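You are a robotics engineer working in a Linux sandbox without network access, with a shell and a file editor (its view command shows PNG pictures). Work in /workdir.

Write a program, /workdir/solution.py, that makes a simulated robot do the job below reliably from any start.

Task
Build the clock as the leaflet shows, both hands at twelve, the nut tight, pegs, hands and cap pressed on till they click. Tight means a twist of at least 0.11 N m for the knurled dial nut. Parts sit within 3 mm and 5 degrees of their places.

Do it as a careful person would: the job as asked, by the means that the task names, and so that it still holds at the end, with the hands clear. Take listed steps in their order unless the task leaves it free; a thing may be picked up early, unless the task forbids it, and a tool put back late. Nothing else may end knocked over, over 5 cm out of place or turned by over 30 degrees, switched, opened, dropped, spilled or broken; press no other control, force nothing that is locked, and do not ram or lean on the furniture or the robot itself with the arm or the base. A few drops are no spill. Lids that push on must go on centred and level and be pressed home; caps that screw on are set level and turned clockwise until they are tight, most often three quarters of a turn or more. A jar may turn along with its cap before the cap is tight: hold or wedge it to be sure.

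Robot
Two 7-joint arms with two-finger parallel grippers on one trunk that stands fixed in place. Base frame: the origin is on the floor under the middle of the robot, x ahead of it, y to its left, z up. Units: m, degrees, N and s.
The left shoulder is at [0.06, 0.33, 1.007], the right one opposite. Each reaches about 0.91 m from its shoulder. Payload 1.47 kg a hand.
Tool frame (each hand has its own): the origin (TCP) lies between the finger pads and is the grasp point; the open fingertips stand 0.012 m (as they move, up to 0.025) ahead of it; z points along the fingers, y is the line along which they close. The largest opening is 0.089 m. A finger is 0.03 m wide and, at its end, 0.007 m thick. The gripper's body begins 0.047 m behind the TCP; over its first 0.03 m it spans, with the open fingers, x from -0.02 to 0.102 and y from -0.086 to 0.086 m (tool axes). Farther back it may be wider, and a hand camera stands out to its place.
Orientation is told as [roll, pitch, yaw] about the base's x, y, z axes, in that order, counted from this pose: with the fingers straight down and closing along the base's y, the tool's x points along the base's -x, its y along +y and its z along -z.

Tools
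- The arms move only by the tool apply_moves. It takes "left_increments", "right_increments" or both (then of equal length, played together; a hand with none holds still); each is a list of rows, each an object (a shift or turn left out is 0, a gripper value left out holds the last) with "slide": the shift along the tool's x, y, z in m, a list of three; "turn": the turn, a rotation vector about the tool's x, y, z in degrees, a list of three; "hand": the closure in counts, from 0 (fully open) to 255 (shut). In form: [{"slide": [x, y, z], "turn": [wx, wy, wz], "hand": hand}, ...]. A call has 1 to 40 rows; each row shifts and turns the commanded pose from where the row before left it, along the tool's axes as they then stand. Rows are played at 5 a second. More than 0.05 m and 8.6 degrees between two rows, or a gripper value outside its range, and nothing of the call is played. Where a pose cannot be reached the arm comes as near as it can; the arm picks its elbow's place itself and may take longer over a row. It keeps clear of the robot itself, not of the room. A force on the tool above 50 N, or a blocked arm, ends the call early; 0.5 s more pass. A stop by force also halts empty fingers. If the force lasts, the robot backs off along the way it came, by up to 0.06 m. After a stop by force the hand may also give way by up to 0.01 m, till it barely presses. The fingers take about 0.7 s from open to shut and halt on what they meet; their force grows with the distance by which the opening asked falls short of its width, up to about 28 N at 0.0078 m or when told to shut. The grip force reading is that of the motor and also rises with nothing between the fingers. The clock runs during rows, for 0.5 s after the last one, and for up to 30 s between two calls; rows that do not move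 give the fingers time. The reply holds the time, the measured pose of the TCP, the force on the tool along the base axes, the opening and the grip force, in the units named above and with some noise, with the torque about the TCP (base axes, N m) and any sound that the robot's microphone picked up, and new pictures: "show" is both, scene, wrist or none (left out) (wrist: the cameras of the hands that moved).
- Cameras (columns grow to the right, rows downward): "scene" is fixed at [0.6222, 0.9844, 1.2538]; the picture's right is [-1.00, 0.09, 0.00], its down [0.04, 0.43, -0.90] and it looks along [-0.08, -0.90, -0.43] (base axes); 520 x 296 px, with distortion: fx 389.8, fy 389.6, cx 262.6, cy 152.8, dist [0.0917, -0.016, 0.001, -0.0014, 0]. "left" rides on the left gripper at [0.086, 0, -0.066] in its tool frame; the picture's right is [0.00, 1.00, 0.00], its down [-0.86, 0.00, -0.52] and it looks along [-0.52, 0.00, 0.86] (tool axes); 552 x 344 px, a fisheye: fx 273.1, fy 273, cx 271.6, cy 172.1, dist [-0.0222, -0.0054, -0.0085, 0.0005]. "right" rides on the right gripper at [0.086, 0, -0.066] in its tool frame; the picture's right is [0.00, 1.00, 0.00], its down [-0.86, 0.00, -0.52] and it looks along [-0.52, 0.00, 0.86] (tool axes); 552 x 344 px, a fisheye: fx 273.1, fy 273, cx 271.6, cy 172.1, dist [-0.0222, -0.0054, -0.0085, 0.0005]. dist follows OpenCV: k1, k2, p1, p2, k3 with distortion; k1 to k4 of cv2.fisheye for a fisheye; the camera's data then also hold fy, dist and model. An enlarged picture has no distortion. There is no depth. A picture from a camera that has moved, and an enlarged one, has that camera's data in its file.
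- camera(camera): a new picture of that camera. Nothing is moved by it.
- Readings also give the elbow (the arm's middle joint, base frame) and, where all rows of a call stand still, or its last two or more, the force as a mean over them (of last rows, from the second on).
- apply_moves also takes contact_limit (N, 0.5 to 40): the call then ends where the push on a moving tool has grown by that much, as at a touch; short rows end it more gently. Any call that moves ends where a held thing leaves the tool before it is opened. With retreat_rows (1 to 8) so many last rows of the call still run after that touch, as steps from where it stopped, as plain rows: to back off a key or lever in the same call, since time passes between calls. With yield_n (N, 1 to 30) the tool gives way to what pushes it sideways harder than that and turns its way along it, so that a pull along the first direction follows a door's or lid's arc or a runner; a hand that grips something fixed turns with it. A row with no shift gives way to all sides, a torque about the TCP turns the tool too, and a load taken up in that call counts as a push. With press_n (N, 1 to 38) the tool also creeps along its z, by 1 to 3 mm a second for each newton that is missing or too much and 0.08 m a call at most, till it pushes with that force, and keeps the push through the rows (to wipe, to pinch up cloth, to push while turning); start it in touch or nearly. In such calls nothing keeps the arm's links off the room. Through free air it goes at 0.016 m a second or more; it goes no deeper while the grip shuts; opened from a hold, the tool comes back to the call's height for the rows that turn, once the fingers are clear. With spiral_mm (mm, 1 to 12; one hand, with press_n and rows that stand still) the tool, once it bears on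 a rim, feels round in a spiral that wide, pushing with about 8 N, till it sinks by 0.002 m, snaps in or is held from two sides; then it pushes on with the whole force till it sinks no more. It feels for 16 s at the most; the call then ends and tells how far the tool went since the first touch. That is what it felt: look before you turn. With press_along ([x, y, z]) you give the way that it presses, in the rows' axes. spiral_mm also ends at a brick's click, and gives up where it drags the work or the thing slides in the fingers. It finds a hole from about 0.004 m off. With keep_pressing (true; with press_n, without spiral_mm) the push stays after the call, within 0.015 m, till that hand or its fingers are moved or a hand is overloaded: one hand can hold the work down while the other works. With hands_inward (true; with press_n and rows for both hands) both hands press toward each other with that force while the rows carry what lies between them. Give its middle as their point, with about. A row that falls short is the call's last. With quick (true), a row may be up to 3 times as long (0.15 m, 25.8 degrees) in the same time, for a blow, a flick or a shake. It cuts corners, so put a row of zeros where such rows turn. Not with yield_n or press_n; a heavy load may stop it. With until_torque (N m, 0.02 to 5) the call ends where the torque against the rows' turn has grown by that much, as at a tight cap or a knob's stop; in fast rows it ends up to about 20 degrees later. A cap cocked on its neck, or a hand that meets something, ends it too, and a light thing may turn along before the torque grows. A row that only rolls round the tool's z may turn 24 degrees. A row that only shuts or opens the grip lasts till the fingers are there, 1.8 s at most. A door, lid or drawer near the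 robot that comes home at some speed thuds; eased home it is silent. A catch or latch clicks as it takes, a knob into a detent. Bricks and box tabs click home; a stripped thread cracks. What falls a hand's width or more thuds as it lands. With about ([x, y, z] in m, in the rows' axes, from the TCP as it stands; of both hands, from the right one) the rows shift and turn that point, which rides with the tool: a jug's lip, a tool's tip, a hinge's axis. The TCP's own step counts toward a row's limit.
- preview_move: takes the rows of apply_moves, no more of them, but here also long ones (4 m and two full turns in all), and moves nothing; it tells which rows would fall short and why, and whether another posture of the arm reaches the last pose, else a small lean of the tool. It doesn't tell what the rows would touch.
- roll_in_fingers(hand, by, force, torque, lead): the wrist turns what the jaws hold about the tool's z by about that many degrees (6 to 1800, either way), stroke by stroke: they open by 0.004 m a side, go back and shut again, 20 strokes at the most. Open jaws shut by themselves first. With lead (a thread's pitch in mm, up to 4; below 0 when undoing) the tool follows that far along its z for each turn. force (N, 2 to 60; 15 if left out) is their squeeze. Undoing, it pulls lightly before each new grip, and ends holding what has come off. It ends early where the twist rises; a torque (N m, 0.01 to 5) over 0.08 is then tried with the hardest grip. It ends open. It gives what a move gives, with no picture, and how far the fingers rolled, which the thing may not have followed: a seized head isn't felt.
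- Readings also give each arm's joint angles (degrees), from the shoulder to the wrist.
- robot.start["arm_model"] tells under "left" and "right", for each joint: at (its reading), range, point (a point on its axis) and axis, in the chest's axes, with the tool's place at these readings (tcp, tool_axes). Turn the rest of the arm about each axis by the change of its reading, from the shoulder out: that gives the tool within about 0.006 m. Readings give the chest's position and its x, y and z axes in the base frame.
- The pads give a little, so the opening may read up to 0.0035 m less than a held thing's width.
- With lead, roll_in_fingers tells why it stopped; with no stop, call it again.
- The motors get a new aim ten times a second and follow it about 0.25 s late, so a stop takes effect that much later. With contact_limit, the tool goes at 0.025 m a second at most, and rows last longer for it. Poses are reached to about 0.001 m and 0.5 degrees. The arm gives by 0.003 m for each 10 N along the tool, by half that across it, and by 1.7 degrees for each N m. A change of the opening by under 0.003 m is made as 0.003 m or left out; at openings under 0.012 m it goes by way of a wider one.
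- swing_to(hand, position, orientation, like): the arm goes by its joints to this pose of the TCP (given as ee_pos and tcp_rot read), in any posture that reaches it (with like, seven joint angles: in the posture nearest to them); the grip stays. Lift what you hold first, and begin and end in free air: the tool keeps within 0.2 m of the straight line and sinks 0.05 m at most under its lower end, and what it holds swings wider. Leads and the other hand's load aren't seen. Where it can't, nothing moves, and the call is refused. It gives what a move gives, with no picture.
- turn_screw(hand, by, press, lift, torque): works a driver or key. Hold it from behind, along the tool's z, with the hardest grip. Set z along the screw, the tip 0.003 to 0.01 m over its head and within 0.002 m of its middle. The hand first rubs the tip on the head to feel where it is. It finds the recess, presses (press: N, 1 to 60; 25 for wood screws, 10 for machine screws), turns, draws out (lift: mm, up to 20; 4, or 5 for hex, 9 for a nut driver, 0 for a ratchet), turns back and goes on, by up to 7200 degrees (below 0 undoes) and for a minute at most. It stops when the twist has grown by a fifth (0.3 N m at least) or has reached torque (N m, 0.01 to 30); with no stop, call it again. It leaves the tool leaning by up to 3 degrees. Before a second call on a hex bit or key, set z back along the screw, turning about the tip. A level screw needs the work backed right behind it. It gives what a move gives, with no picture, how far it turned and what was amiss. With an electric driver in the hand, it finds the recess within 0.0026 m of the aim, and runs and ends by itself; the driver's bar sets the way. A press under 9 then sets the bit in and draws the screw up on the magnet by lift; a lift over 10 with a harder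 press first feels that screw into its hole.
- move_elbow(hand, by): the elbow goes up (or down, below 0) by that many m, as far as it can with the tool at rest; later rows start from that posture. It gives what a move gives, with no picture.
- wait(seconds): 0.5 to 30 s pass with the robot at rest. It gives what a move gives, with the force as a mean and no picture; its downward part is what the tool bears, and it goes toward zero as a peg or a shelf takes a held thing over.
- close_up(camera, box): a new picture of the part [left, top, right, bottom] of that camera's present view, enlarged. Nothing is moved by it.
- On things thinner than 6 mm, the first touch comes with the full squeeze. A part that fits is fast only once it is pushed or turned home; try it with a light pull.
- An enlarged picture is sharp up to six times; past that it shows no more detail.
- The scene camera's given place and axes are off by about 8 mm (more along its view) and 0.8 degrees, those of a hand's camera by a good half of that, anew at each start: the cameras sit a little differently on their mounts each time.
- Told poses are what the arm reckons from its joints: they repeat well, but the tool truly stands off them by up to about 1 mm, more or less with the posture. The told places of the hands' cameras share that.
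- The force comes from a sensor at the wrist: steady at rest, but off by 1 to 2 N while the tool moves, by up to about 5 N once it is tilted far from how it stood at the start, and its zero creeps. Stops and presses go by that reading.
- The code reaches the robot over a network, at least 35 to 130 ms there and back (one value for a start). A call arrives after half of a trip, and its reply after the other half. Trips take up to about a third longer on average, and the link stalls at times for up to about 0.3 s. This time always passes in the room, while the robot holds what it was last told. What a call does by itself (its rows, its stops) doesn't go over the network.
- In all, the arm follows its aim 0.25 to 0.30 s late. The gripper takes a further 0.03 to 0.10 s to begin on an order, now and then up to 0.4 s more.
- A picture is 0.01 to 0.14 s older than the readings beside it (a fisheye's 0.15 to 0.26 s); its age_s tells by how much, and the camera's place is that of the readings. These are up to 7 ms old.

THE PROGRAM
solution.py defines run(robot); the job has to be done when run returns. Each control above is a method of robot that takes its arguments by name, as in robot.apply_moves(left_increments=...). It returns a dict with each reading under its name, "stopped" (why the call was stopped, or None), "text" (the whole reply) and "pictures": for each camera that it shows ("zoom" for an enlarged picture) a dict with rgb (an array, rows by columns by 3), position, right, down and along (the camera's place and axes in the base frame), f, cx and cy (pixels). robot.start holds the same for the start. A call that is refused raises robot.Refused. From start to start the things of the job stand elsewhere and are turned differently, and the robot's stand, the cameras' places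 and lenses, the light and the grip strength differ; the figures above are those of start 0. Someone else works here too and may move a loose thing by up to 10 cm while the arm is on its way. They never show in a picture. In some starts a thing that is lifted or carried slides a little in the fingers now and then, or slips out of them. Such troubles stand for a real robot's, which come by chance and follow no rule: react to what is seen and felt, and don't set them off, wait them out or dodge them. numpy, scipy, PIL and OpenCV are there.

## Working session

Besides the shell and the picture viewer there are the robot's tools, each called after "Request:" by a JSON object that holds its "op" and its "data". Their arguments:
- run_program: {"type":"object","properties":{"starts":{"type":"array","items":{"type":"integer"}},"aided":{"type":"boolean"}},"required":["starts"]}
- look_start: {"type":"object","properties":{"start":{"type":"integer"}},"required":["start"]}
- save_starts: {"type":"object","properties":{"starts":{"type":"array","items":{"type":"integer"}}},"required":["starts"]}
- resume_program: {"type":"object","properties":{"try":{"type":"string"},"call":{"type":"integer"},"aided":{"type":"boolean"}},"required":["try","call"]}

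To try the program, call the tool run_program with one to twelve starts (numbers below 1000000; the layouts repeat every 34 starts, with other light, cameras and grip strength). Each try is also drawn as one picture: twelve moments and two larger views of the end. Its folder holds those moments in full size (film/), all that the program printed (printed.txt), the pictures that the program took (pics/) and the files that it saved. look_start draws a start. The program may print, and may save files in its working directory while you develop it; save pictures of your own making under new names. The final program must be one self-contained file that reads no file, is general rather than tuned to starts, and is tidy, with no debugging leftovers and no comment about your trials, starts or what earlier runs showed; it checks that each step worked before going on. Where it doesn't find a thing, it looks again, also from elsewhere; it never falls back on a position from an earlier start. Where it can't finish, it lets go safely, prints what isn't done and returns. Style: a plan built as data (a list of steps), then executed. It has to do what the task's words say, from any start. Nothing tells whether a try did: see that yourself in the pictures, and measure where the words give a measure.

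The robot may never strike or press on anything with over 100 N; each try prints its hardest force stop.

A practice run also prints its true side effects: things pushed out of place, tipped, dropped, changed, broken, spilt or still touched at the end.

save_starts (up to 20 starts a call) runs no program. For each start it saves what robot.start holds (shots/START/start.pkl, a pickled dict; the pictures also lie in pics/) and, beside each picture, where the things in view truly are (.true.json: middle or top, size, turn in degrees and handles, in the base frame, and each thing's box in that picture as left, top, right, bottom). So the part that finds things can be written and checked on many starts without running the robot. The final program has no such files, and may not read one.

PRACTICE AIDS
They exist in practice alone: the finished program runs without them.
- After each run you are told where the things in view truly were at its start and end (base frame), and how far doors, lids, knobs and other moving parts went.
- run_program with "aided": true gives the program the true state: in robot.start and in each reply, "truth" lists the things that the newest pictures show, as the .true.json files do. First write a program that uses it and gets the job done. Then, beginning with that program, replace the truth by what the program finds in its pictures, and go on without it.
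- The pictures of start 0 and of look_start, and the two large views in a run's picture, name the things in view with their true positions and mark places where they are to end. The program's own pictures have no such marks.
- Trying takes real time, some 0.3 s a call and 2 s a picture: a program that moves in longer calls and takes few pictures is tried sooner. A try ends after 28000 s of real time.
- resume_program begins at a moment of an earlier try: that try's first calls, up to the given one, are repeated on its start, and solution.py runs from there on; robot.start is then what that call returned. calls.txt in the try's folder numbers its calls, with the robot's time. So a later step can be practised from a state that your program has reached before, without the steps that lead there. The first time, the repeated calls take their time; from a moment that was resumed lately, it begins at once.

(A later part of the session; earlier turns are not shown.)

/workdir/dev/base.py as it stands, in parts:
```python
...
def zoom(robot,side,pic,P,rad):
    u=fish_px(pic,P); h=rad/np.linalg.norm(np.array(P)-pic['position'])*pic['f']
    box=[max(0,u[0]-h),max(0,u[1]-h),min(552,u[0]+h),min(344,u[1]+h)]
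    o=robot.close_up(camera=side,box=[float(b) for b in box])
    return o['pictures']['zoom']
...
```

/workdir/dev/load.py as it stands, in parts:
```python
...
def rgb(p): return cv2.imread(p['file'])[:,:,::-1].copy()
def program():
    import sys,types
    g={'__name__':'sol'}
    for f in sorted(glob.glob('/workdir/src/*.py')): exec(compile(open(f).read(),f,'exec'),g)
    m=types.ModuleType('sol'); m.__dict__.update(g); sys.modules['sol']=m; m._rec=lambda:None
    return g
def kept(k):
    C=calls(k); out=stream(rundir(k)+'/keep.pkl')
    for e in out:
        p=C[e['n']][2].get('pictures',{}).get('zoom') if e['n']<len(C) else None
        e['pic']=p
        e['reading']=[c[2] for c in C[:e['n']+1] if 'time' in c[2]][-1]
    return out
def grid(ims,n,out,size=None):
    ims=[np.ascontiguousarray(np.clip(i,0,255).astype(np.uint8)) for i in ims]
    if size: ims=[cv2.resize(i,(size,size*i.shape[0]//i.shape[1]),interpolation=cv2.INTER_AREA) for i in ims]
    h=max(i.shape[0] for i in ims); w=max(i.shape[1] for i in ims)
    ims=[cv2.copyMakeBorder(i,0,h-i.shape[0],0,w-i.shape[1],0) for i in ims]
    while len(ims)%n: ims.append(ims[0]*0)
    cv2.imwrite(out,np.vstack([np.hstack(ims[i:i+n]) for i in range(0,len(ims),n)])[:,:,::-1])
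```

```bash
cd /workdir && cat src/b_calib.py dev/head.py dev/rec.py dev/load.py dev/s1.py dev/truth.py
```

```text
# ---------------------------------------------------------------- holes

def brightness(rgb):
    return np.log(rgb.mean(axis=-1) + 15.0)


def dark_holes(chart, radius):
    """The middles of round dark spots of about this radius on an even, lighter ground."""
    light = chart.blurred(brightness(chart.rgb), 0.25 * MM)
    depth = chart.blurred(light, 2.0 * radius) - chart.blurred(light, 0.5 * radius)
    spokes = circle(1.0, count=24)[:, :2]
    size, found = radius / chart.pitch, []
    for middle in peaks(depth * chart.valid, 0.15, size)[:150]:
        around = middle + 1.6 * size * spokes
        ground = sample(light, around)
        if sample(chart.valid, around).min() < 0.5 or np.percentile(ground, 15) - sample(light, middle[None]) < 0.3:
            continue
        plain, width = -np.exp(light), size
        for _ in range(2):
            offsets, _ = falling_edges(plain, middle + width * spokes, spokes, 0.5 * size)
            terms, kept = np.column_stack([spokes, np.ones(len(spokes))]), np.ones(len(spokes), bool)
            for _ in range(3):
                change = np.linalg.lstsq(terms[kept], offsets[kept], rcond=None)[0]
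                misfit = np.abs(offsets - terms @ change)
                kept = misfit <= np.percentile(misfit, 75)
            middle, width = middle + change[:2], width + change[2]
        if 0.7 < width / size < 1.35 and np.median(misfit) < 0.08 * size:
            found.append(middle)
    return chart.points(np.reshape(found, (-1, 2)))


def ring_places(ring):
    """The twelve places of a ring given as x, y, z, radius and heading of the first place."""
    return ring[:3] + ring[3] * np.array([level(ring[4] - 30 * hour) for hour in range(12)])


def rings_among(holes, least=9):
    """Level rings of twelve places, of about the clock's size, on which enough of the holes lie."""
    flat, rings = holes[:, 0] + 1j * holes[:, 1], []
    hours = np.exp(2j * np.pi * np.arange(12) / 12)
    for a in flat:
        for b in flat[(abs(flat - a) > 0.024) & (abs(flat - a) < 0.042)]:
            spoke = (b - a) / (hours[1] - 1)
            middle = a - spoke
            if any(abs(middle - complex(*ring[:2])) < 0.02 for ring in rings):
                continue
            for slack in (0.006, 0.003):
                gaps = abs((middle + spoke * hours)[:, None] - flat)
                seen = gaps.min(axis=1) < slack
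                if seen.sum() < least:
                    break
                terms = np.column_stack([np.ones(seen.sum()), hours[seen]])
                middle, spoke = np.linalg.lstsq(terms, flat[gaps.argmin(axis=1)[seen]], rcond=None)[0]
            else:
                rings.append(np.array([middle.real, middle.imag, holes[0, 2], abs(spoke),
                                       np.degrees(np.angle(spoke))]))
    return rings


def match(places, holes, slack):
    """Pairs of places and holes that lie near each other: their two lists of indices."""
    if not len(holes):
        return np.zeros(0, int), np.zeros(0, int)
    gaps = np.linalg.norm(places[:, None] - holes, axis=2)
    near = np.nonzero(gaps.min(axis=1) < slack)[0]
    return near, gaps.argmin(axis=1)[near]


# ---------------------------------------------------------------- calibration

# Straight stretches of a finger's outline: tool x, distance from the pad, distance from the tip.
FINGER_EDGES = MM * np.array([[[-14.62, -0.05, -28.0], [-14.62, -0.05, -8.0]],
                              [[-9.0, -0.06, -1.44], [9.0, -0.06, -1.44]],
                              [[15.55, 3.0, -2.24], [15.55, 6.2, -2.24]],
                              [[15.86, 6.89, -11.0], [15.86, 6.89, -6.0]]])


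def on_finger(points, opening, sign):
    return (points + [0.0, opening / 2, tip_reach(opening)]) * [1, sign, 1]


def finger_marks(view, opening, reach):
    """Pixels on the fingers' straight edges: (finger, edge, pixels) for each edge that is seen."""
    dark = -cv2.GaussianBlur(view.rgb.mean(axis=2), (0, 0), 0.8)
    marks = []
    for sign in (-1, 1):
        inside = view.pixels(on_finger(MM * np.array([0.0, 4.0, -12.0]), opening, sign))
        for edge in FINGER_EDGES:
            pixels = view.pixels(on_finger(np.linspace(*edge, 8), opening, sign))
            if not view.shows(pixels, 12).all():
                continue
            normal = unit((pixels[-1] - pixels[0]) @ [[0, 1], [-1, 0]])
            normal *= np.sign(normal @ (pixels.mean(axis=0) - inside))
            offsets, slopes = falling_edges(dark, pixels, np.tile(normal, (8, 1)), reach)
            pixels = pixels + offsets[:, None] * normal
            good = (slopes > 10) & (sample(dark, pixels - 4 * normal) > -70)
            marks.append((sign, edge, pixels[good]))
    return marks


def solve_mount(arm, ring, sightings, finger_views):
    """Fits the camera's error on its mount, and the ring, to the holes and the fingers seen."""
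    told_mount = arm.told_mount

    def misfits(x, marks):
        error, places = x[5:11], ring_places(x[:5])
        parts = [(view.pixels(places[hours], told.nudged(error)) - pixels).ravel() / 2
                 for view, told, hours, pixels in sightings]
        parts.append(error / np.repeat([6 * MM, 0.008], 3))
        for (view, opening), change, seen in zip(finger_views, x[11:], marks):
            parts.append([change / (0.03 * MM if opening > WIDEST - MM else 0.3 * MM)])
            for sign, edge, pixels in seen:
                a, b = view.pixels(on_finger(edge, opening + change, sign), told_mount.nudged(error))
                parts.append((pixels - a) @ unit((b - a) @ [[0, 1], [-1, 0]]))
        return np.concatenate(parts)

    x, marks = np.r_[ring, arm.mount_error, np.zeros(len(finger_views))], [[] for _ in finger_views]
    steps = np.r_[[MM] * 4, 1.0, [MM] * (len(x) - 5)]
    for reach in (2.5 * MM, 1.0 * MM, 0.4 * MM, None):
        x = least_squares(misfits, x, x_scale=steps, loss="soft_l1", args=(marks,)).x
        if reach:
            for view, _ in finger_views:
                view.pose = told_mount.nudged(x[5:11])
            marks = [finger_marks(view, opening + change, reach * view.f / 0.11)
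                     for (view, opening), change in zip(finger_views, x[11:])]
    count = sum(len(pixels) for seen in marks for _, _, pixels in seen)
    left = np.abs(misfits(x, marks))
    holes = sum(pixels.size for _, _, _, pixels in sightings)
    if count < 80 or np.percentile(left[:holes], 95) > 1.5 or np.median(left[holes:]) > 0.6:
        raise Trouble("the camera's place on the hand is unsure")
    return x[:5], x[5:11]


def calibrate(arm, ring):
    """Finds how the camera sits on the hand, and returns the case's ring of holes."""
    bearing, sightings, finger_views = arm.bearing(ring[:3]), [], []
    for shift, distance, swing, tilt in ((0.0, 0.30, 0, 25), (0.05, 0.26, 0, 25), (-0.05, 0.26, 0, 25),
                                         (0.0, 0.26, 30, 35), (0.0, 0.26, -30, 35), (0.0, 0.20, 0, 25)):
        arm.move(arm.aim(ring[:3] + shift * level(bearing + 90), distance, bearing + swing, tilt), rest=3)
        picture = arm.picture(arm.pose.local(ring[:3]), 0.085)
        told = told_pose(picture)
        arm.told_mounts.append(arm.pose.inverse() @ told)
        view = View(picture, told.nudged(arm.mount_error))
        holes = dark_holes(Chart(view, Pose(ring[:3]), 0.11, 0.3 * MM), 0.042 * ring[3])
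        for seen in rings_among(holes, 7)[:1]:
            seen[4] = ring[4] + wrap(seen[4] - ring[4], 30)
            hours, found = match(ring_places(seen), holes, 2 * MM)
            sightings.append((view, told, hours, view.pixels(holes[found])))
    for opening, sides, radius in ((0.014, [0], 0.025), (0.044, [0], 0.04), (WIDEST, [-1, 1], 0.03)):
        arm.jaws(opening)
        for side in sides:
            middle = [0.0, side * opening / 2, tip_reach(opening) - 0.008]
            finger_views.append((arm.hand_view(middle, radius), arm.opening))
    if len(sightings) < 4:
        raise Trouble("the case's holes are not seen well enough")
    ring, arm.mount_error = solve_mount(arm, ring, sightings, finger_views)
    return ring
import sys, types
__name__ = 'sol'
class _M(types.ModuleType):
    def __getattr__(s, k):
        try: return globals()[k]
        except KeyError: raise AttributeError(k)
sys.modules['sol'] = _M('sol')


# ---- development harness
import pickle, time, traceback, base64, zlib
np.set_printoptions(precision=4, suppress=True, linewidth=170)
_LOG = []
def log(*a):
    with open('log.txt', 'a') as f: print('[%d %.0fs]' % (REC.n, REC.t), *a, file=f)
def keep(tag, **kw):
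    with open('keep.pkl', 'ab') as f: pickle.dump(dict(tag=tag, n=REC.n, npic=REC.npic, **kw), f)
class Recorder:
    def __init__(s, robot, n=0):
        s._r = robot; s.start = robot.start; s.Refused = robot.Refused; s.n = n; s.npic = 0; s.t = 0; s.truth = {}; s.last = None
        s._put('start', {}, robot.start)
    def _put(s, name, kw, reply):
        r = {k: v for k, v in reply.items() if k != 'pictures'}
        r['pictures'] = {c: {k: v for k, v in p.items() if k != 'rgb'} for c, p in reply.get('pictures', {}).items()}
        s.npic += len(r['pictures']); s.t = reply.get('time', s.t); s.last = reply
        if reply.get('pictures'):
            for t in reply.get('truth', []): s.truth[t['name'], tuple(t['centre'])] = t
        with open('calls.pkl', 'ab') as f: pickle.dump((name, kw, r), f)
    def __getattr__(s, name):
        if name.startswith('__'): raise AttributeError(name)
        def call(**kw):
            try: reply = getattr(s._r, name)(**kw)
            except s.Refused as e:
                s.n += 1; s._put(name, kw, {'refused': str(e)}); log('REFUSED', name, e); raise
            s.n += 1; s._put(name, kw, reply)
            return reply
        return call
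    def __reduce__(s): return (_rec, ())
def _rec(): return REC
def things(name): return [t for t in REC.truth.values() if name in t['name']]
def said(reply):
    return [l for l in reply['text'].split('\n') if l.strip() and not l.startswith(('left_', 'right_', 'time', 'chest'))]
import pickle,glob,cv2,numpy as np,os
def stream(f):
    out=[]
    if not os.path.exists(f): return out
    with open(f,'rb') as h:
        while True:
            try: out.append(pickle.load(h))
            except EOFError: return out
def rundir(k): return glob.glob(f'/workdir/runs/{k}*')[0] if not os.path.isdir(str(k)) else k
def calls(k):
    d=rundir(k); C=stream(d+'/calls.pkl'); files=sorted(glob.glob(d+'/pics/*.png'),key=lambda f:int(os.path.basename(f).split('_')[0]))
    z=[f for f in files if 'zoom' in f]; i=0
    for name,kw,r in C:
        for c,p in r['pictures'].items():
            if c=='zoom': p['file']=z[i] if i<len(z) else None; i+=1
    return C
def rgb(p): return cv2.imread(p['file'])[:,:,::-1].copy()
def program():
    import sys,types
    g={'__name__':'sol'}
    for f in sorted(glob.glob('/workdir/src/*.py')): exec(compile(open(f).read(),f,'exec'),g)
    m=types.ModuleType('sol'); m.__dict__.update(g); sys.modules['sol']=m; m._rec=lambda:None
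    return g
def kept(k):
    C=calls(k); out=stream(rundir(k)+'/keep.pkl')
    for e in out:
        p=C[e['n']][2].get('pictures',{}).get('zoom') if e['n']<len(C) else None
        e['pic']=p
        e['reading']=[c[2] for c in C[:e['n']+1] if 'time' in c[2]][-1]
    return out
def grid(ims,n,out,size=None):
    ims=[np.ascontiguousarray(np.clip(i,0,255).astype(np.uint8)) for i in ims]
    if size: ims=[cv2.resize(i,(size,size*i.shape[0]//i.shape[1]),interpolation=cv2.INTER_AREA) for i in ims]
    h=max(i.shape[0] for i in ims); w=max(i.shape[1] for i in ims)
    ims=[cv2.copyMakeBorder(i,0,h-i.shape[0],0,w-i.shape[1],0) for i in ims]
    while len(ims)%n: ims.append(ims[0]*0)
    cv2.imwrite(out,np.vstack([np.hstack(ims[i:i+n]) for i in range(0,len(ims),n)])[:,:,::-1])
def run(robot):
    global REC
    REC = robot = Recorder(robot)
    L, R = Arm(robot, 'left'), Arm(robot, 'right')
    rest = {'left': Pose([0.48, 0.38, 1.0], lean(0, 25)), 'right': Pose([0.48, -0.38, 1.0], lean(0, 25))}
    L.swing(rest['left']); R.swing(rest['right'])
    out = {}
    for A in (R, L):
        for attempt in range(3):
            spot = np.array([0.67, 0.0, 0.76])
            A.move(A.aim(spot, 0.36, A.bearing(spot), 25, 5), rest=3)
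            v = A.view(spot, 0.24); keep('search', side=A.side)
            rings = rings_among(dark_holes(Chart(v, Pose(spot), 0.28, 0.6 * MM), 2.6 * MM))
            log(rings)
            try: ring = calibrate(A, min(rings, key=lambda r: abs(r[1]))); break
            except Trouble as e: log(e)
        log(A.side, ring, A.mount_error); out[A.side] = (ring, A.mount_error, A.told_mount.p, A.told_mount.R)
        v = A.view(ring[:3] + [0.04, 0, 0], 0.1); keep('case', side=A.side)
        A.move(rest[A.side])
    keep('calib', out=out)
    z = ring[2] - 0.018
    for A, spots in ((R, ([0.55, -0.13], [0.55, -0.35], [0.77, -0.35], [0.77, -0.13])), (L, ([0.55, 0.33], [0.73, 0.33]))):
        for s in spots:
            P = np.r_[s, z]; A.move(A.aim(P, 0.28, A.bearing(P), 25, 5), rest=3); A.view(P, 0.16); keep('survey', side=A.side, P=P)
    names = [(L, n) for n in ('movement', 'rubber', 'brass', 'printed')] + [(R, n) for n in ('nut', 'cap', 'short', 'long')]
    todo = [(A, t) for A, n in names for t in things(n)[-1:]] + [(R, t) for t in things('orange')[:2] + things('teal')[:3]]
    for A, t in todo:
        if A is R and np.linalg.norm(L.pose.p - rest['left'].p) > 0.01: L.move(rest['left'])
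        P = np.array(t['centre']); big = max(t['size'])
        for tilt, above in ((12, 3), (32, -8)):
            g = A.aim(P, 0.17 + 0.5 * big, A.bearing(P), tilt, above)
            while not A.reaches(g): tilt += 3; g = A.aim(P, 0.17 + 0.5 * big, A.bearing(P), tilt, above)
            A.move(g, rest=3); A.view(P, 0.025 + 0.5 * big); keep('close', side=A.side, thing=t)
    keep('truth', truth=list(REC.truth.values()))
    print(sorted((t['name'], t['tilt']) for t in REC.truth.values() if 'peg' not in t['name'] and t['tilt']), len(REC.truth))
import json,sys,glob
def truth(i):
    out={}
    for c in ('scene','left','right'):
        for t in json.load(open(f'/workdir/shots/{i}/pics/000_{c}.true.json'))['things']:
            out[(t['name'],tuple(t['centre']))]=t
    return list(out.values())
if __name__=='__main__':
    for i in sys.argv[1:]:
        print('== start',i)
        for t in sorted(truth(i),key=lambda t:t['name']):
            print('  ',t['name'],t['centre'],t['size'],t['yaw'],t['tilt'],t['foot_top_z'],{k:v for k,v in t.items() if k not in('name','centre','size','yaw','tilt','foot_top_z','box')})
```

View /workdir/start0/pics/000_scene.png

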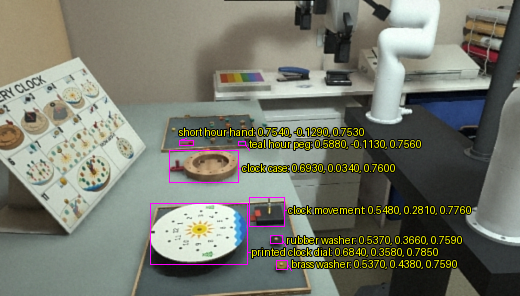

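```bash
cd /workdir && python dev/truth.py 0 && ls runs/004_start1/pics | head -80 && ls runs/012_start3 runs/012_start3/pics | head -100; ls v shots
```

```text
== start 0
   brass washer [0.537, 0.438, 0.759] [0.021, 0.02, 0.002] -90.0 0 [0.758, 0.76] {}
   clock case [0.693, 0.034, 0.76] [0.144, 0.181, 0.032] -89.0 0 [0.744, 0.776] {}
   clock movement [0.548, 0.281, 0.776] [0.053, 0.07, 0.053] -90.0 0 [0.75, 0.802] {}
   knurled dial nut [0.774, -0.379, 0.748] [0.02, 0.019, 0.008] 60.0 0 [0.744, 0.752] {}
   orange hour peg [0.627, -0.226, 0.762] [0.012, 0.012, 0.022] -87.0 0 [0.752, 0.773] {}
   orange hour peg [0.693, -0.076, 0.75] [0.012, 0.012, 0.022] -32.0 90 [0.744, 0.756] {}
   orange hour peg [0.645, -0.324, 0.756] [0.012, 0.012, 0.022] -108.0 90 [0.748, 0.763] {}
   orange hour peg [0.573, -0.181, 0.762] [0.012, 0.012, 0.022] -87.0 0 [0.752, 0.773] {}
   printed clock dial [0.684, 0.358, 0.785] [0.179, 0.18, 0.004] -90.0 0 [0.783, 0.787] {}
   rubber washer [0.537, 0.366, 0.759] [0.025, 0.023, 0.002] -90.0 0 [0.758, 0.76] {}
   short hour hand [0.754, -0.129, 0.753] [0.016, 0.042, 0.008] -87.0 0 [0.75, 0.757] {}
   teal hour peg [0.505, -0.272, 0.75] [0.012, 0.012, 0.022] -152.0 90 [0.743, 0.757] {}
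   teal hour peg [0.547, -0.298, 0.76] [0.012, 0.012, 0.022] -145.0 90 [0.753, 0.768] {}
   teal hour peg [0.588, -0.113, 0.756] [0.012, 0.012, 0.022] -77.0 90 [0.747, 0.764] {}
   teal hour peg [0.603, -0.165, 0.756] [0.012, 0.012, 0.022] -175.0 90 [0.748, 0.763] {}
   teal hour peg [0.63, -0.273, 0.762] [0.012, 0.012, 0.022] -87.0 0 [0.752, 0.773] {}
000_left.json
000_left.png
000_right.json
000_right.png
000_scene.json
000_scene.png
002_right.json
002_right.png
003_zoom.json
003_zoom.png
004_zoom.json
004_zoom.png
005_zoom.json
005_zoom.png
006_zoom.json
006_zoom.png
011_right.json
011_right.png
012_zoom.json
012_zoom.png
013_zoom.json
013_zoom.png
016_right.json
016_right.png
018_zoom.json
018_zoom.png
019_zoom.json
019_zoom.png
022_right.json
022_right.png
023_zoom.json
023_zoom.png
027_right.json
027_right.png
028_zoom.json
028_zoom.png
031_right.json
031_right.png
032_zoom.json
032_zoom.png
036_right.json
036_right.png
037_zoom.json
037_zoom.png
041_left.json
041_left.png
042_zoom.json
042_zoom.png
046_left.json
046_left.png
047_zoom.json
047_zoom.png
050_left.json
050_left.png
052_zoom.json
052_zoom.png
055_left.json
055_left.png
056_zoom.json
056_zoom.png
060_left.json
060_left.png
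061_zoom.json
061_zoom.png
064_left.json
064_left.png
065_zoom.json
065_zoom.png
069_left.json
069_left.png
070_zoom.json
070_zoom.png
073_left.json
073_left.png
074_zoom.json
074_zoom.png
runs/012_start3:
calls.pkl
calls.txt
film
film.png
keep.pkl
log.txt
pics
printed.txt
solution.py

runs/012_start3/pics:
000_left.json
000_left.png
000_right.json
000_right.png
000_scene.json
000_scene.png
005_zoom.json
005_zoom.png
008_zoom.json
008_zoom.png
010_zoom.json
010_zoom.png
012_zoom.json
012_zoom.png
015_zoom.json
015_zoom.png
017_zoom.json
017_zoom.png
020_zoom.json
020_zoom.png
022_zoom.json
022_zoom.png
024_zoom.json
024_zoom.png
026_zoom.json
026_zoom.png
028_zoom.json
028_zoom.png
029_zoom.json
029_zoom.png
033_zoom.json
033_zoom.png
035_zoom.json
035_zoom.png
037_zoom.json
037_zoom.png
040_zoom.json
040_zoom.png
042_zoom.json
042_zoom.png
045_zoom.json
045_zoom.png
047_zoom.json
047_zoom.png
049_zoom.json
049_zoom.png
052_zoom.json
052_zoom.png
054_zoom.json
054_zoom.png
055_zoom.json
055_zoom.png
056_zoom.json
056_zoom.png
060_zoom.json
060_zoom.png
063_zoom.json
063_zoom.png
065_zoom.json
065_zoom.png
068_zoom.json
068_zoom.png
070_zoom.json
070_zoom.png
072_zoom.json
072_zoom.png
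075_zoom.json
075_zoom.png
077_zoom.json
077_zoom.png
079_zoom.json
079_zoom.png
082_zoom.json
082_zoom.png
084_zoom.json
084_zoom.png
086_zoom.json
086_zoom.png
089_zoom.json
089_zoom.png
091_zoom.json
091_zoom.png
095_zoom.json
095_zoom.png
097_zoom.json
097_zoom.png
099_zoom.json
099_zoom.png
shots:
0
1
10
11
110
12
13
14
15
16
17
18
19
2
3
34
35
4
42
5
6
68
7
76
8
9

v:
a.png
b.png
c.png
m1.png
m2.png
```

```bash
cd /workdir && cat > dev/show1.py <<'E'
import sys; sys.path.insert(0,'dev')
from load import *
g=program()
K=kept('012_start3')
print([(e['tag'],e.get('side'),e.get('thing',{}).get('name'), e['pic'] and rgb(e['pic']).shape) for e in K])
grid([rgb(e['pic']) for e in K if e['tag'] in('survey',)],3,'v/a.png',640)
E
python dev/show1.py
```

```text
[('search', 'right', None, (552, 552, 3)), ('case', 'right', None, (552, 552, 3)), ('search', 'left', None, (552, 552, 3)), ('case', 'left', None, (552, 552, 3)), ('calib', None, None, None), ('survey', 'right', None, (552, 552, 3)), ('survey', 'right', None, (552, 552, 3)), ('survey', 'right', None, (552, 552, 3)), ('survey', 'right', None, (552, 552, 3)), ('survey', 'left', None, (552, 552, 3)), ('survey', 'left', None, (552, 552, 3)), ('close', 'left', 'clock movement', (552, 552, 3)), ('close', 'left', 'clock movement', (552, 552, 3)), ('close', 'left', 'rubber washer', (552, 552, 3)), ('close', 'left', 'rubber washer', (552, 552, 3)), ('close', 'left', 'brass washer', (552, 552, 3)), ('close', 'left', 'brass washer', (552, 552, 3)), ('close', 'left', 'printed clock dial', (552, 552, 3)), ('close', 'left', 'printed clock dial', (552, 552, 3)), ('close', 'right', 'orange hour peg', (552, 552, 3)), ('close', 'right', 'orange hour peg', (552, 552, 3)), ('close', 'right', 'orange hour peg', (552, 552, 3)), ('close',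 'right', 'orange hour peg', (552, 552, 3)), ('close', 'right', 'teal hour peg', (552, 552, 3)), ('close', 'right', 'teal hour peg', (552, 552, 3)), ('close', 'right', 'teal hour peg', (552, 552, 3)), ('close', 'right', 'teal hour peg', (552, 552, 3)), ('close', 'right', 'teal hour peg', (552, 552, 3)), ('close', 'right', 'teal hour peg', (552, 552, 3)), ('truth', None, None, (552, 552, 3))]
```

View /workdir/v/a.png

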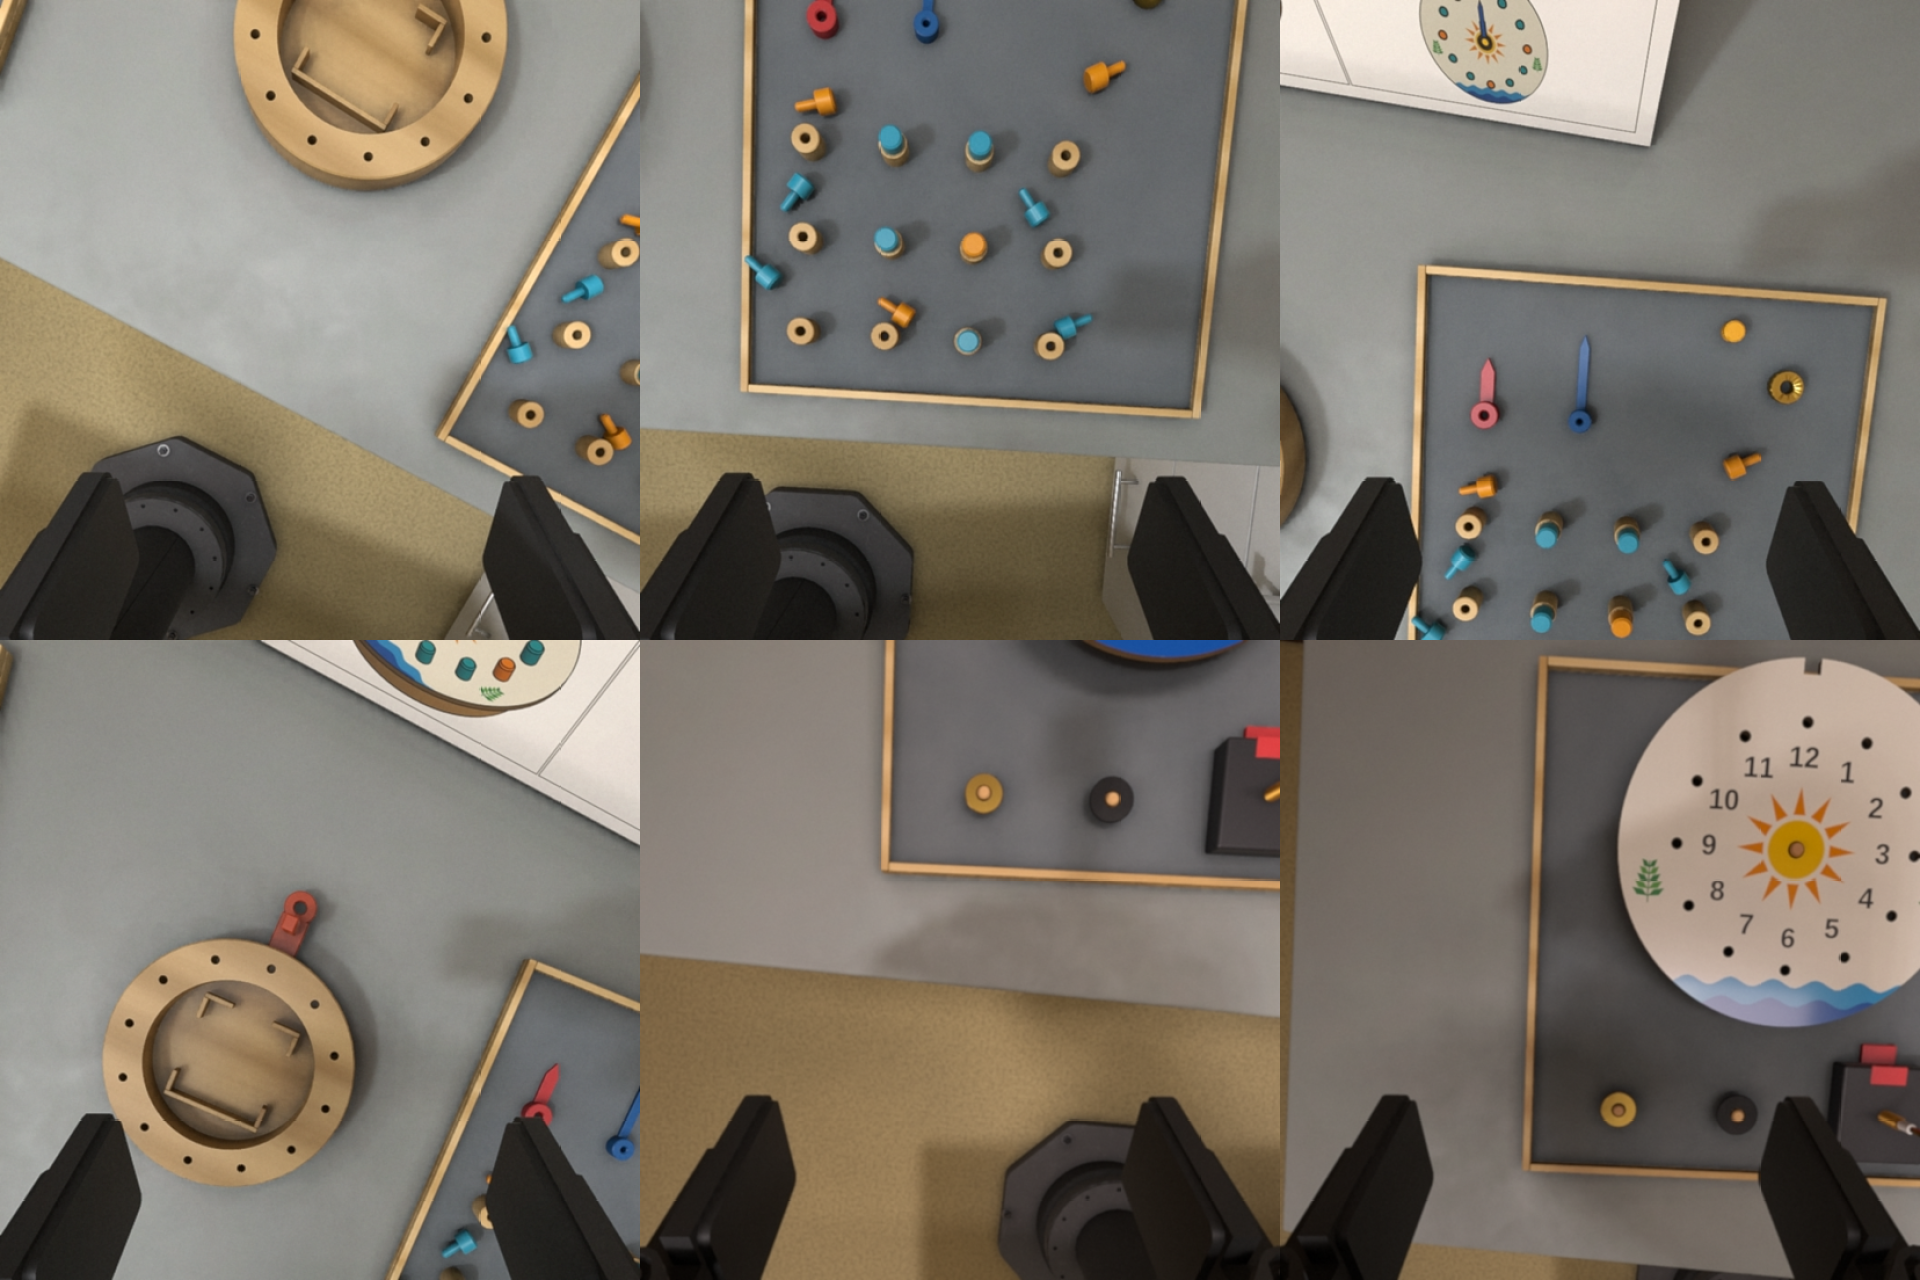

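```bash
cd /workdir && cat > dev/show2.py <<'E'
import sys; sys.path.insert(0,'dev')
from load import *
fs=sorted(glob.glob('runs/004_start1/pics/*zoom.png'))
print(len(fs))
grid([cv2.imread(f)[:,:,::-1] for f in fs[3:]],5,'v/a.png',400)
E
python dev/show2.py
```

```text
20
```

View /workdir/v/a.png

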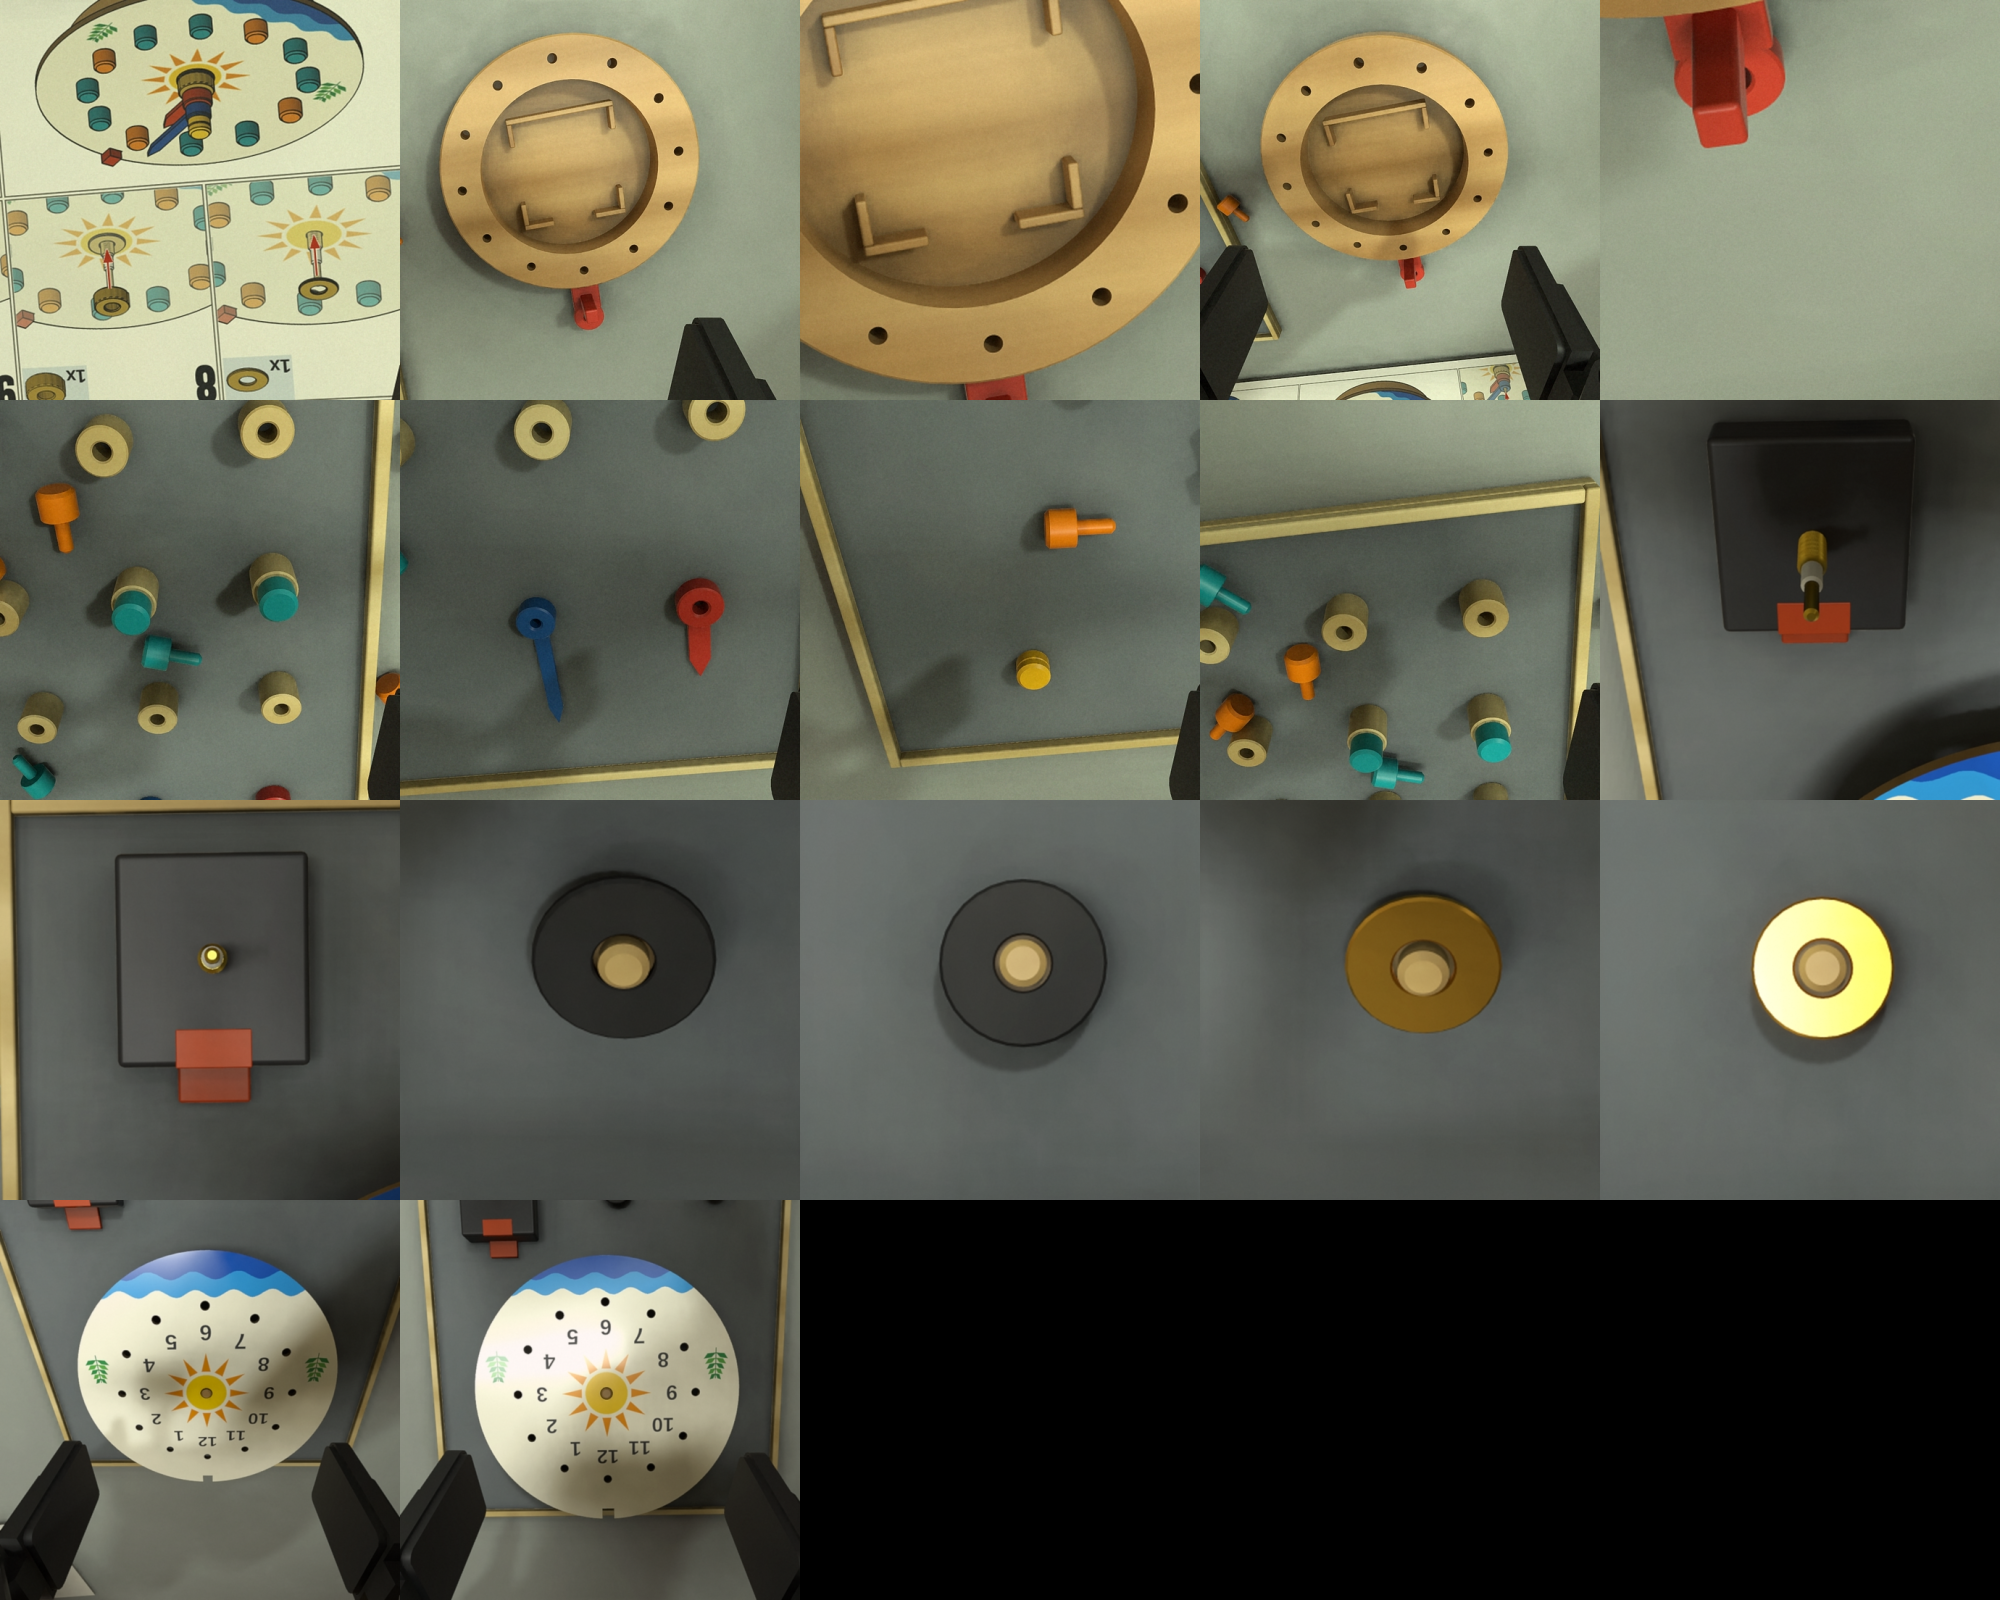

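```bash
cd /workdir && cat > dev/col1.py <<'E'
import sys; sys.path.insert(0,'dev')
from load import *
g=program(); globals().update({k:v for k,v in g.items() if k!='__name__'})
np.set_printoptions(precision=2,suppress=True,linewidth=170)
for s in (3,5,6,8,10,11,14):
    K=kept(f'012_start{s}')
    cal=[e for e in K if e['tag']=='calib'][0]['out']
    print('start',s)
    for side in('right','left'):
        out=[]
        for e in K:
            if e.get('side')==side and e['tag'] in('case','survey','close'):
                im=rgb(e['pic']).reshape(-1,3).astype(float)
                m=np.median(im,axis=0); out.append('%s %d %.2f %.2f'%(e['tag'][:2],m[1],m[0]/m[1],m[2]/m[1]))
        print('  ',side,' | '.join(out[:9]))
E
python dev/col1.py
cat > dev/show3.py <<'E'
import sys; sys.path.insert(0,'dev')
from load import *
g=program()
ims=[]
for s in (3,5,6,8,10,11,14):
    K=kept(f'012_start{s}')
    S=[e for e in K if e['tag']=='survey']
    ims+= [rgb(S[1]['pic']),rgb(S[2]['pic'])]
grid(ims[2:],4,'v/a.png',480)
E
python dev/show3.py
```

```text
start 3
   right ca 146 1.02 0.86 | su 150 1.07 0.78 | su 105 0.98 1.00 | su 116 1.02 0.98 | su 139 1.01 0.94 | cl 90 0.97 1.00 | cl 92 0.96 0.99 | cl 88 0.99 0.99 | cl 93 0.98 0.99
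   left ca 108 1.16 0.86 | su 110 1.18 0.81 | su 103 1.09 0.90 | cl 73 1.05 0.97 | cl 66 1.08 0.97 | cl 65 1.06 0.89 | cl 67 1.06 0.97 | cl 65 1.09 0.88 | cl 65 1.06 0.97
start 5
   right ca 96 0.95 0.91 | su 103 0.96 0.87 | su 81 0.91 1.00 | su 74 0.92 0.97 | su 99 0.95 0.93 | cl 61 0.90 1.00 | cl 60 0.92 1.00 | cl 57 0.91 1.00 | cl 60 0.92 1.00
   left ca 111 1.00 0.79 | su 96 0.96 0.92 | su 98 0.96 0.95 | cl 71 0.97 0.99 | cl 72 0.97 0.97 | cl 70 0.96 0.97 | cl 61 0.95 0.97 | cl 64 0.97 0.92 | cl 61 0.97 0.97
start 6
   right ca 117 1.03 0.96 | su 105 1.10 0.95 | su 112 0.98 1.01 | su 95 0.99 1.03 | su 98 1.02 1.01 | cl 78 0.99 1.04 | cl 79 0.97 1.04 | cl 81 1.01 1.02 | cl 83 1.00 1.04
   left ca 150 1.09 0.87 | su 127 1.07 0.91 | su 119 1.03 1.00 | cl 102 1.02 1.01 | cl 96 1.03 1.01 | cl 97 1.01 0.99 | cl 95 1.01 1.01 | cl 95 1.03 0.96 | cl 91 1.03 1.01
start 8
   right ca 172 0.93 0.80 | su 121 1.04 0.93 | su 119 0.90 0.98 | su 128 0.95 0.95 | su 163 0.94 0.91 | cl 91 0.89 0.98 | cl 97 0.89 0.98 | cl 100 0.97 0.86 | cl 116 0.93 0.88
   left ca 158 0.96 0.81 | su 108 1.06 0.89 | su 126 0.92 0.92 | cl 87 0.89 0.97 | cl 91 0.91 0.98 | cl 77 0.91 0.97 | cl 79 0.91 0.97 | cl 70 0.91 0.94 | cl 73 0.90 0.96
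start 10
   right ca 101 1.00 0.89 | su 107 1.08 0.92 | su 91 0.97 1.00 | su 98 0.95 1.05 | su 108 0.99 0.96 | cl 71 0.97 1.03 | cl 67 0.97 1.01 | cl 77 0.97 1.04 | cl 73 0.97 1.04
   left ca 100 1.12 0.83 | su 93 1.03 0.87 | su 104 1.00 0.97 | cl 67 0.99 1.00 | cl 71 1.00 1.00 | cl 61 0.98 0.93 | cl 65 0.97 1.02 | cl 63 1.00 0.89 | cl 60 1.00 1.02
start 11
   right ca 134 0.93 1.00 | su 100 0.93 1.06 | su 94 0.90 1.05 | su 107 0.92 1.06 | su 116 0.94 1.02 | cl 66 0.91 1.06 | cl 72 0.89 1.06 | cl 72 0.94 1.04 | cl 68 0.94 1.06
   left ca 125 0.97 0.97 | su 99 0.90 1.03 | su 112 0.91 1.03 | cl 79 0.90 1.08 | cl 87 0.91 1.08 | cl 71 0.90 1.04 | cl 75 0.91 1.08 | cl 76 0.91 1.03 | cl 75 0.91 1.07
start 14
   right ca 146 1.03 0.94 | su 128 1.08 0.90 | su 103 1.00 1.01 | su 119 1.04 0.97 | su 148 1.05 0.94 | cl 82 0.99 0.98 | cl 82 0.99 0.99 | cl 109 1.04 0.92 | cl 96 1.05 0.90
   left ca 170 1.14 0.91 | su 125 1.09 0.98 | su 132 1.06 0.95 | cl 119 1.07 0.95 | cl 98 1.04 0.98 | cl 78 1.05 0.96 | cl 92 1.03 0.98 | cl 79 1.06 0.87 | cl 79 1.04 0.96
```

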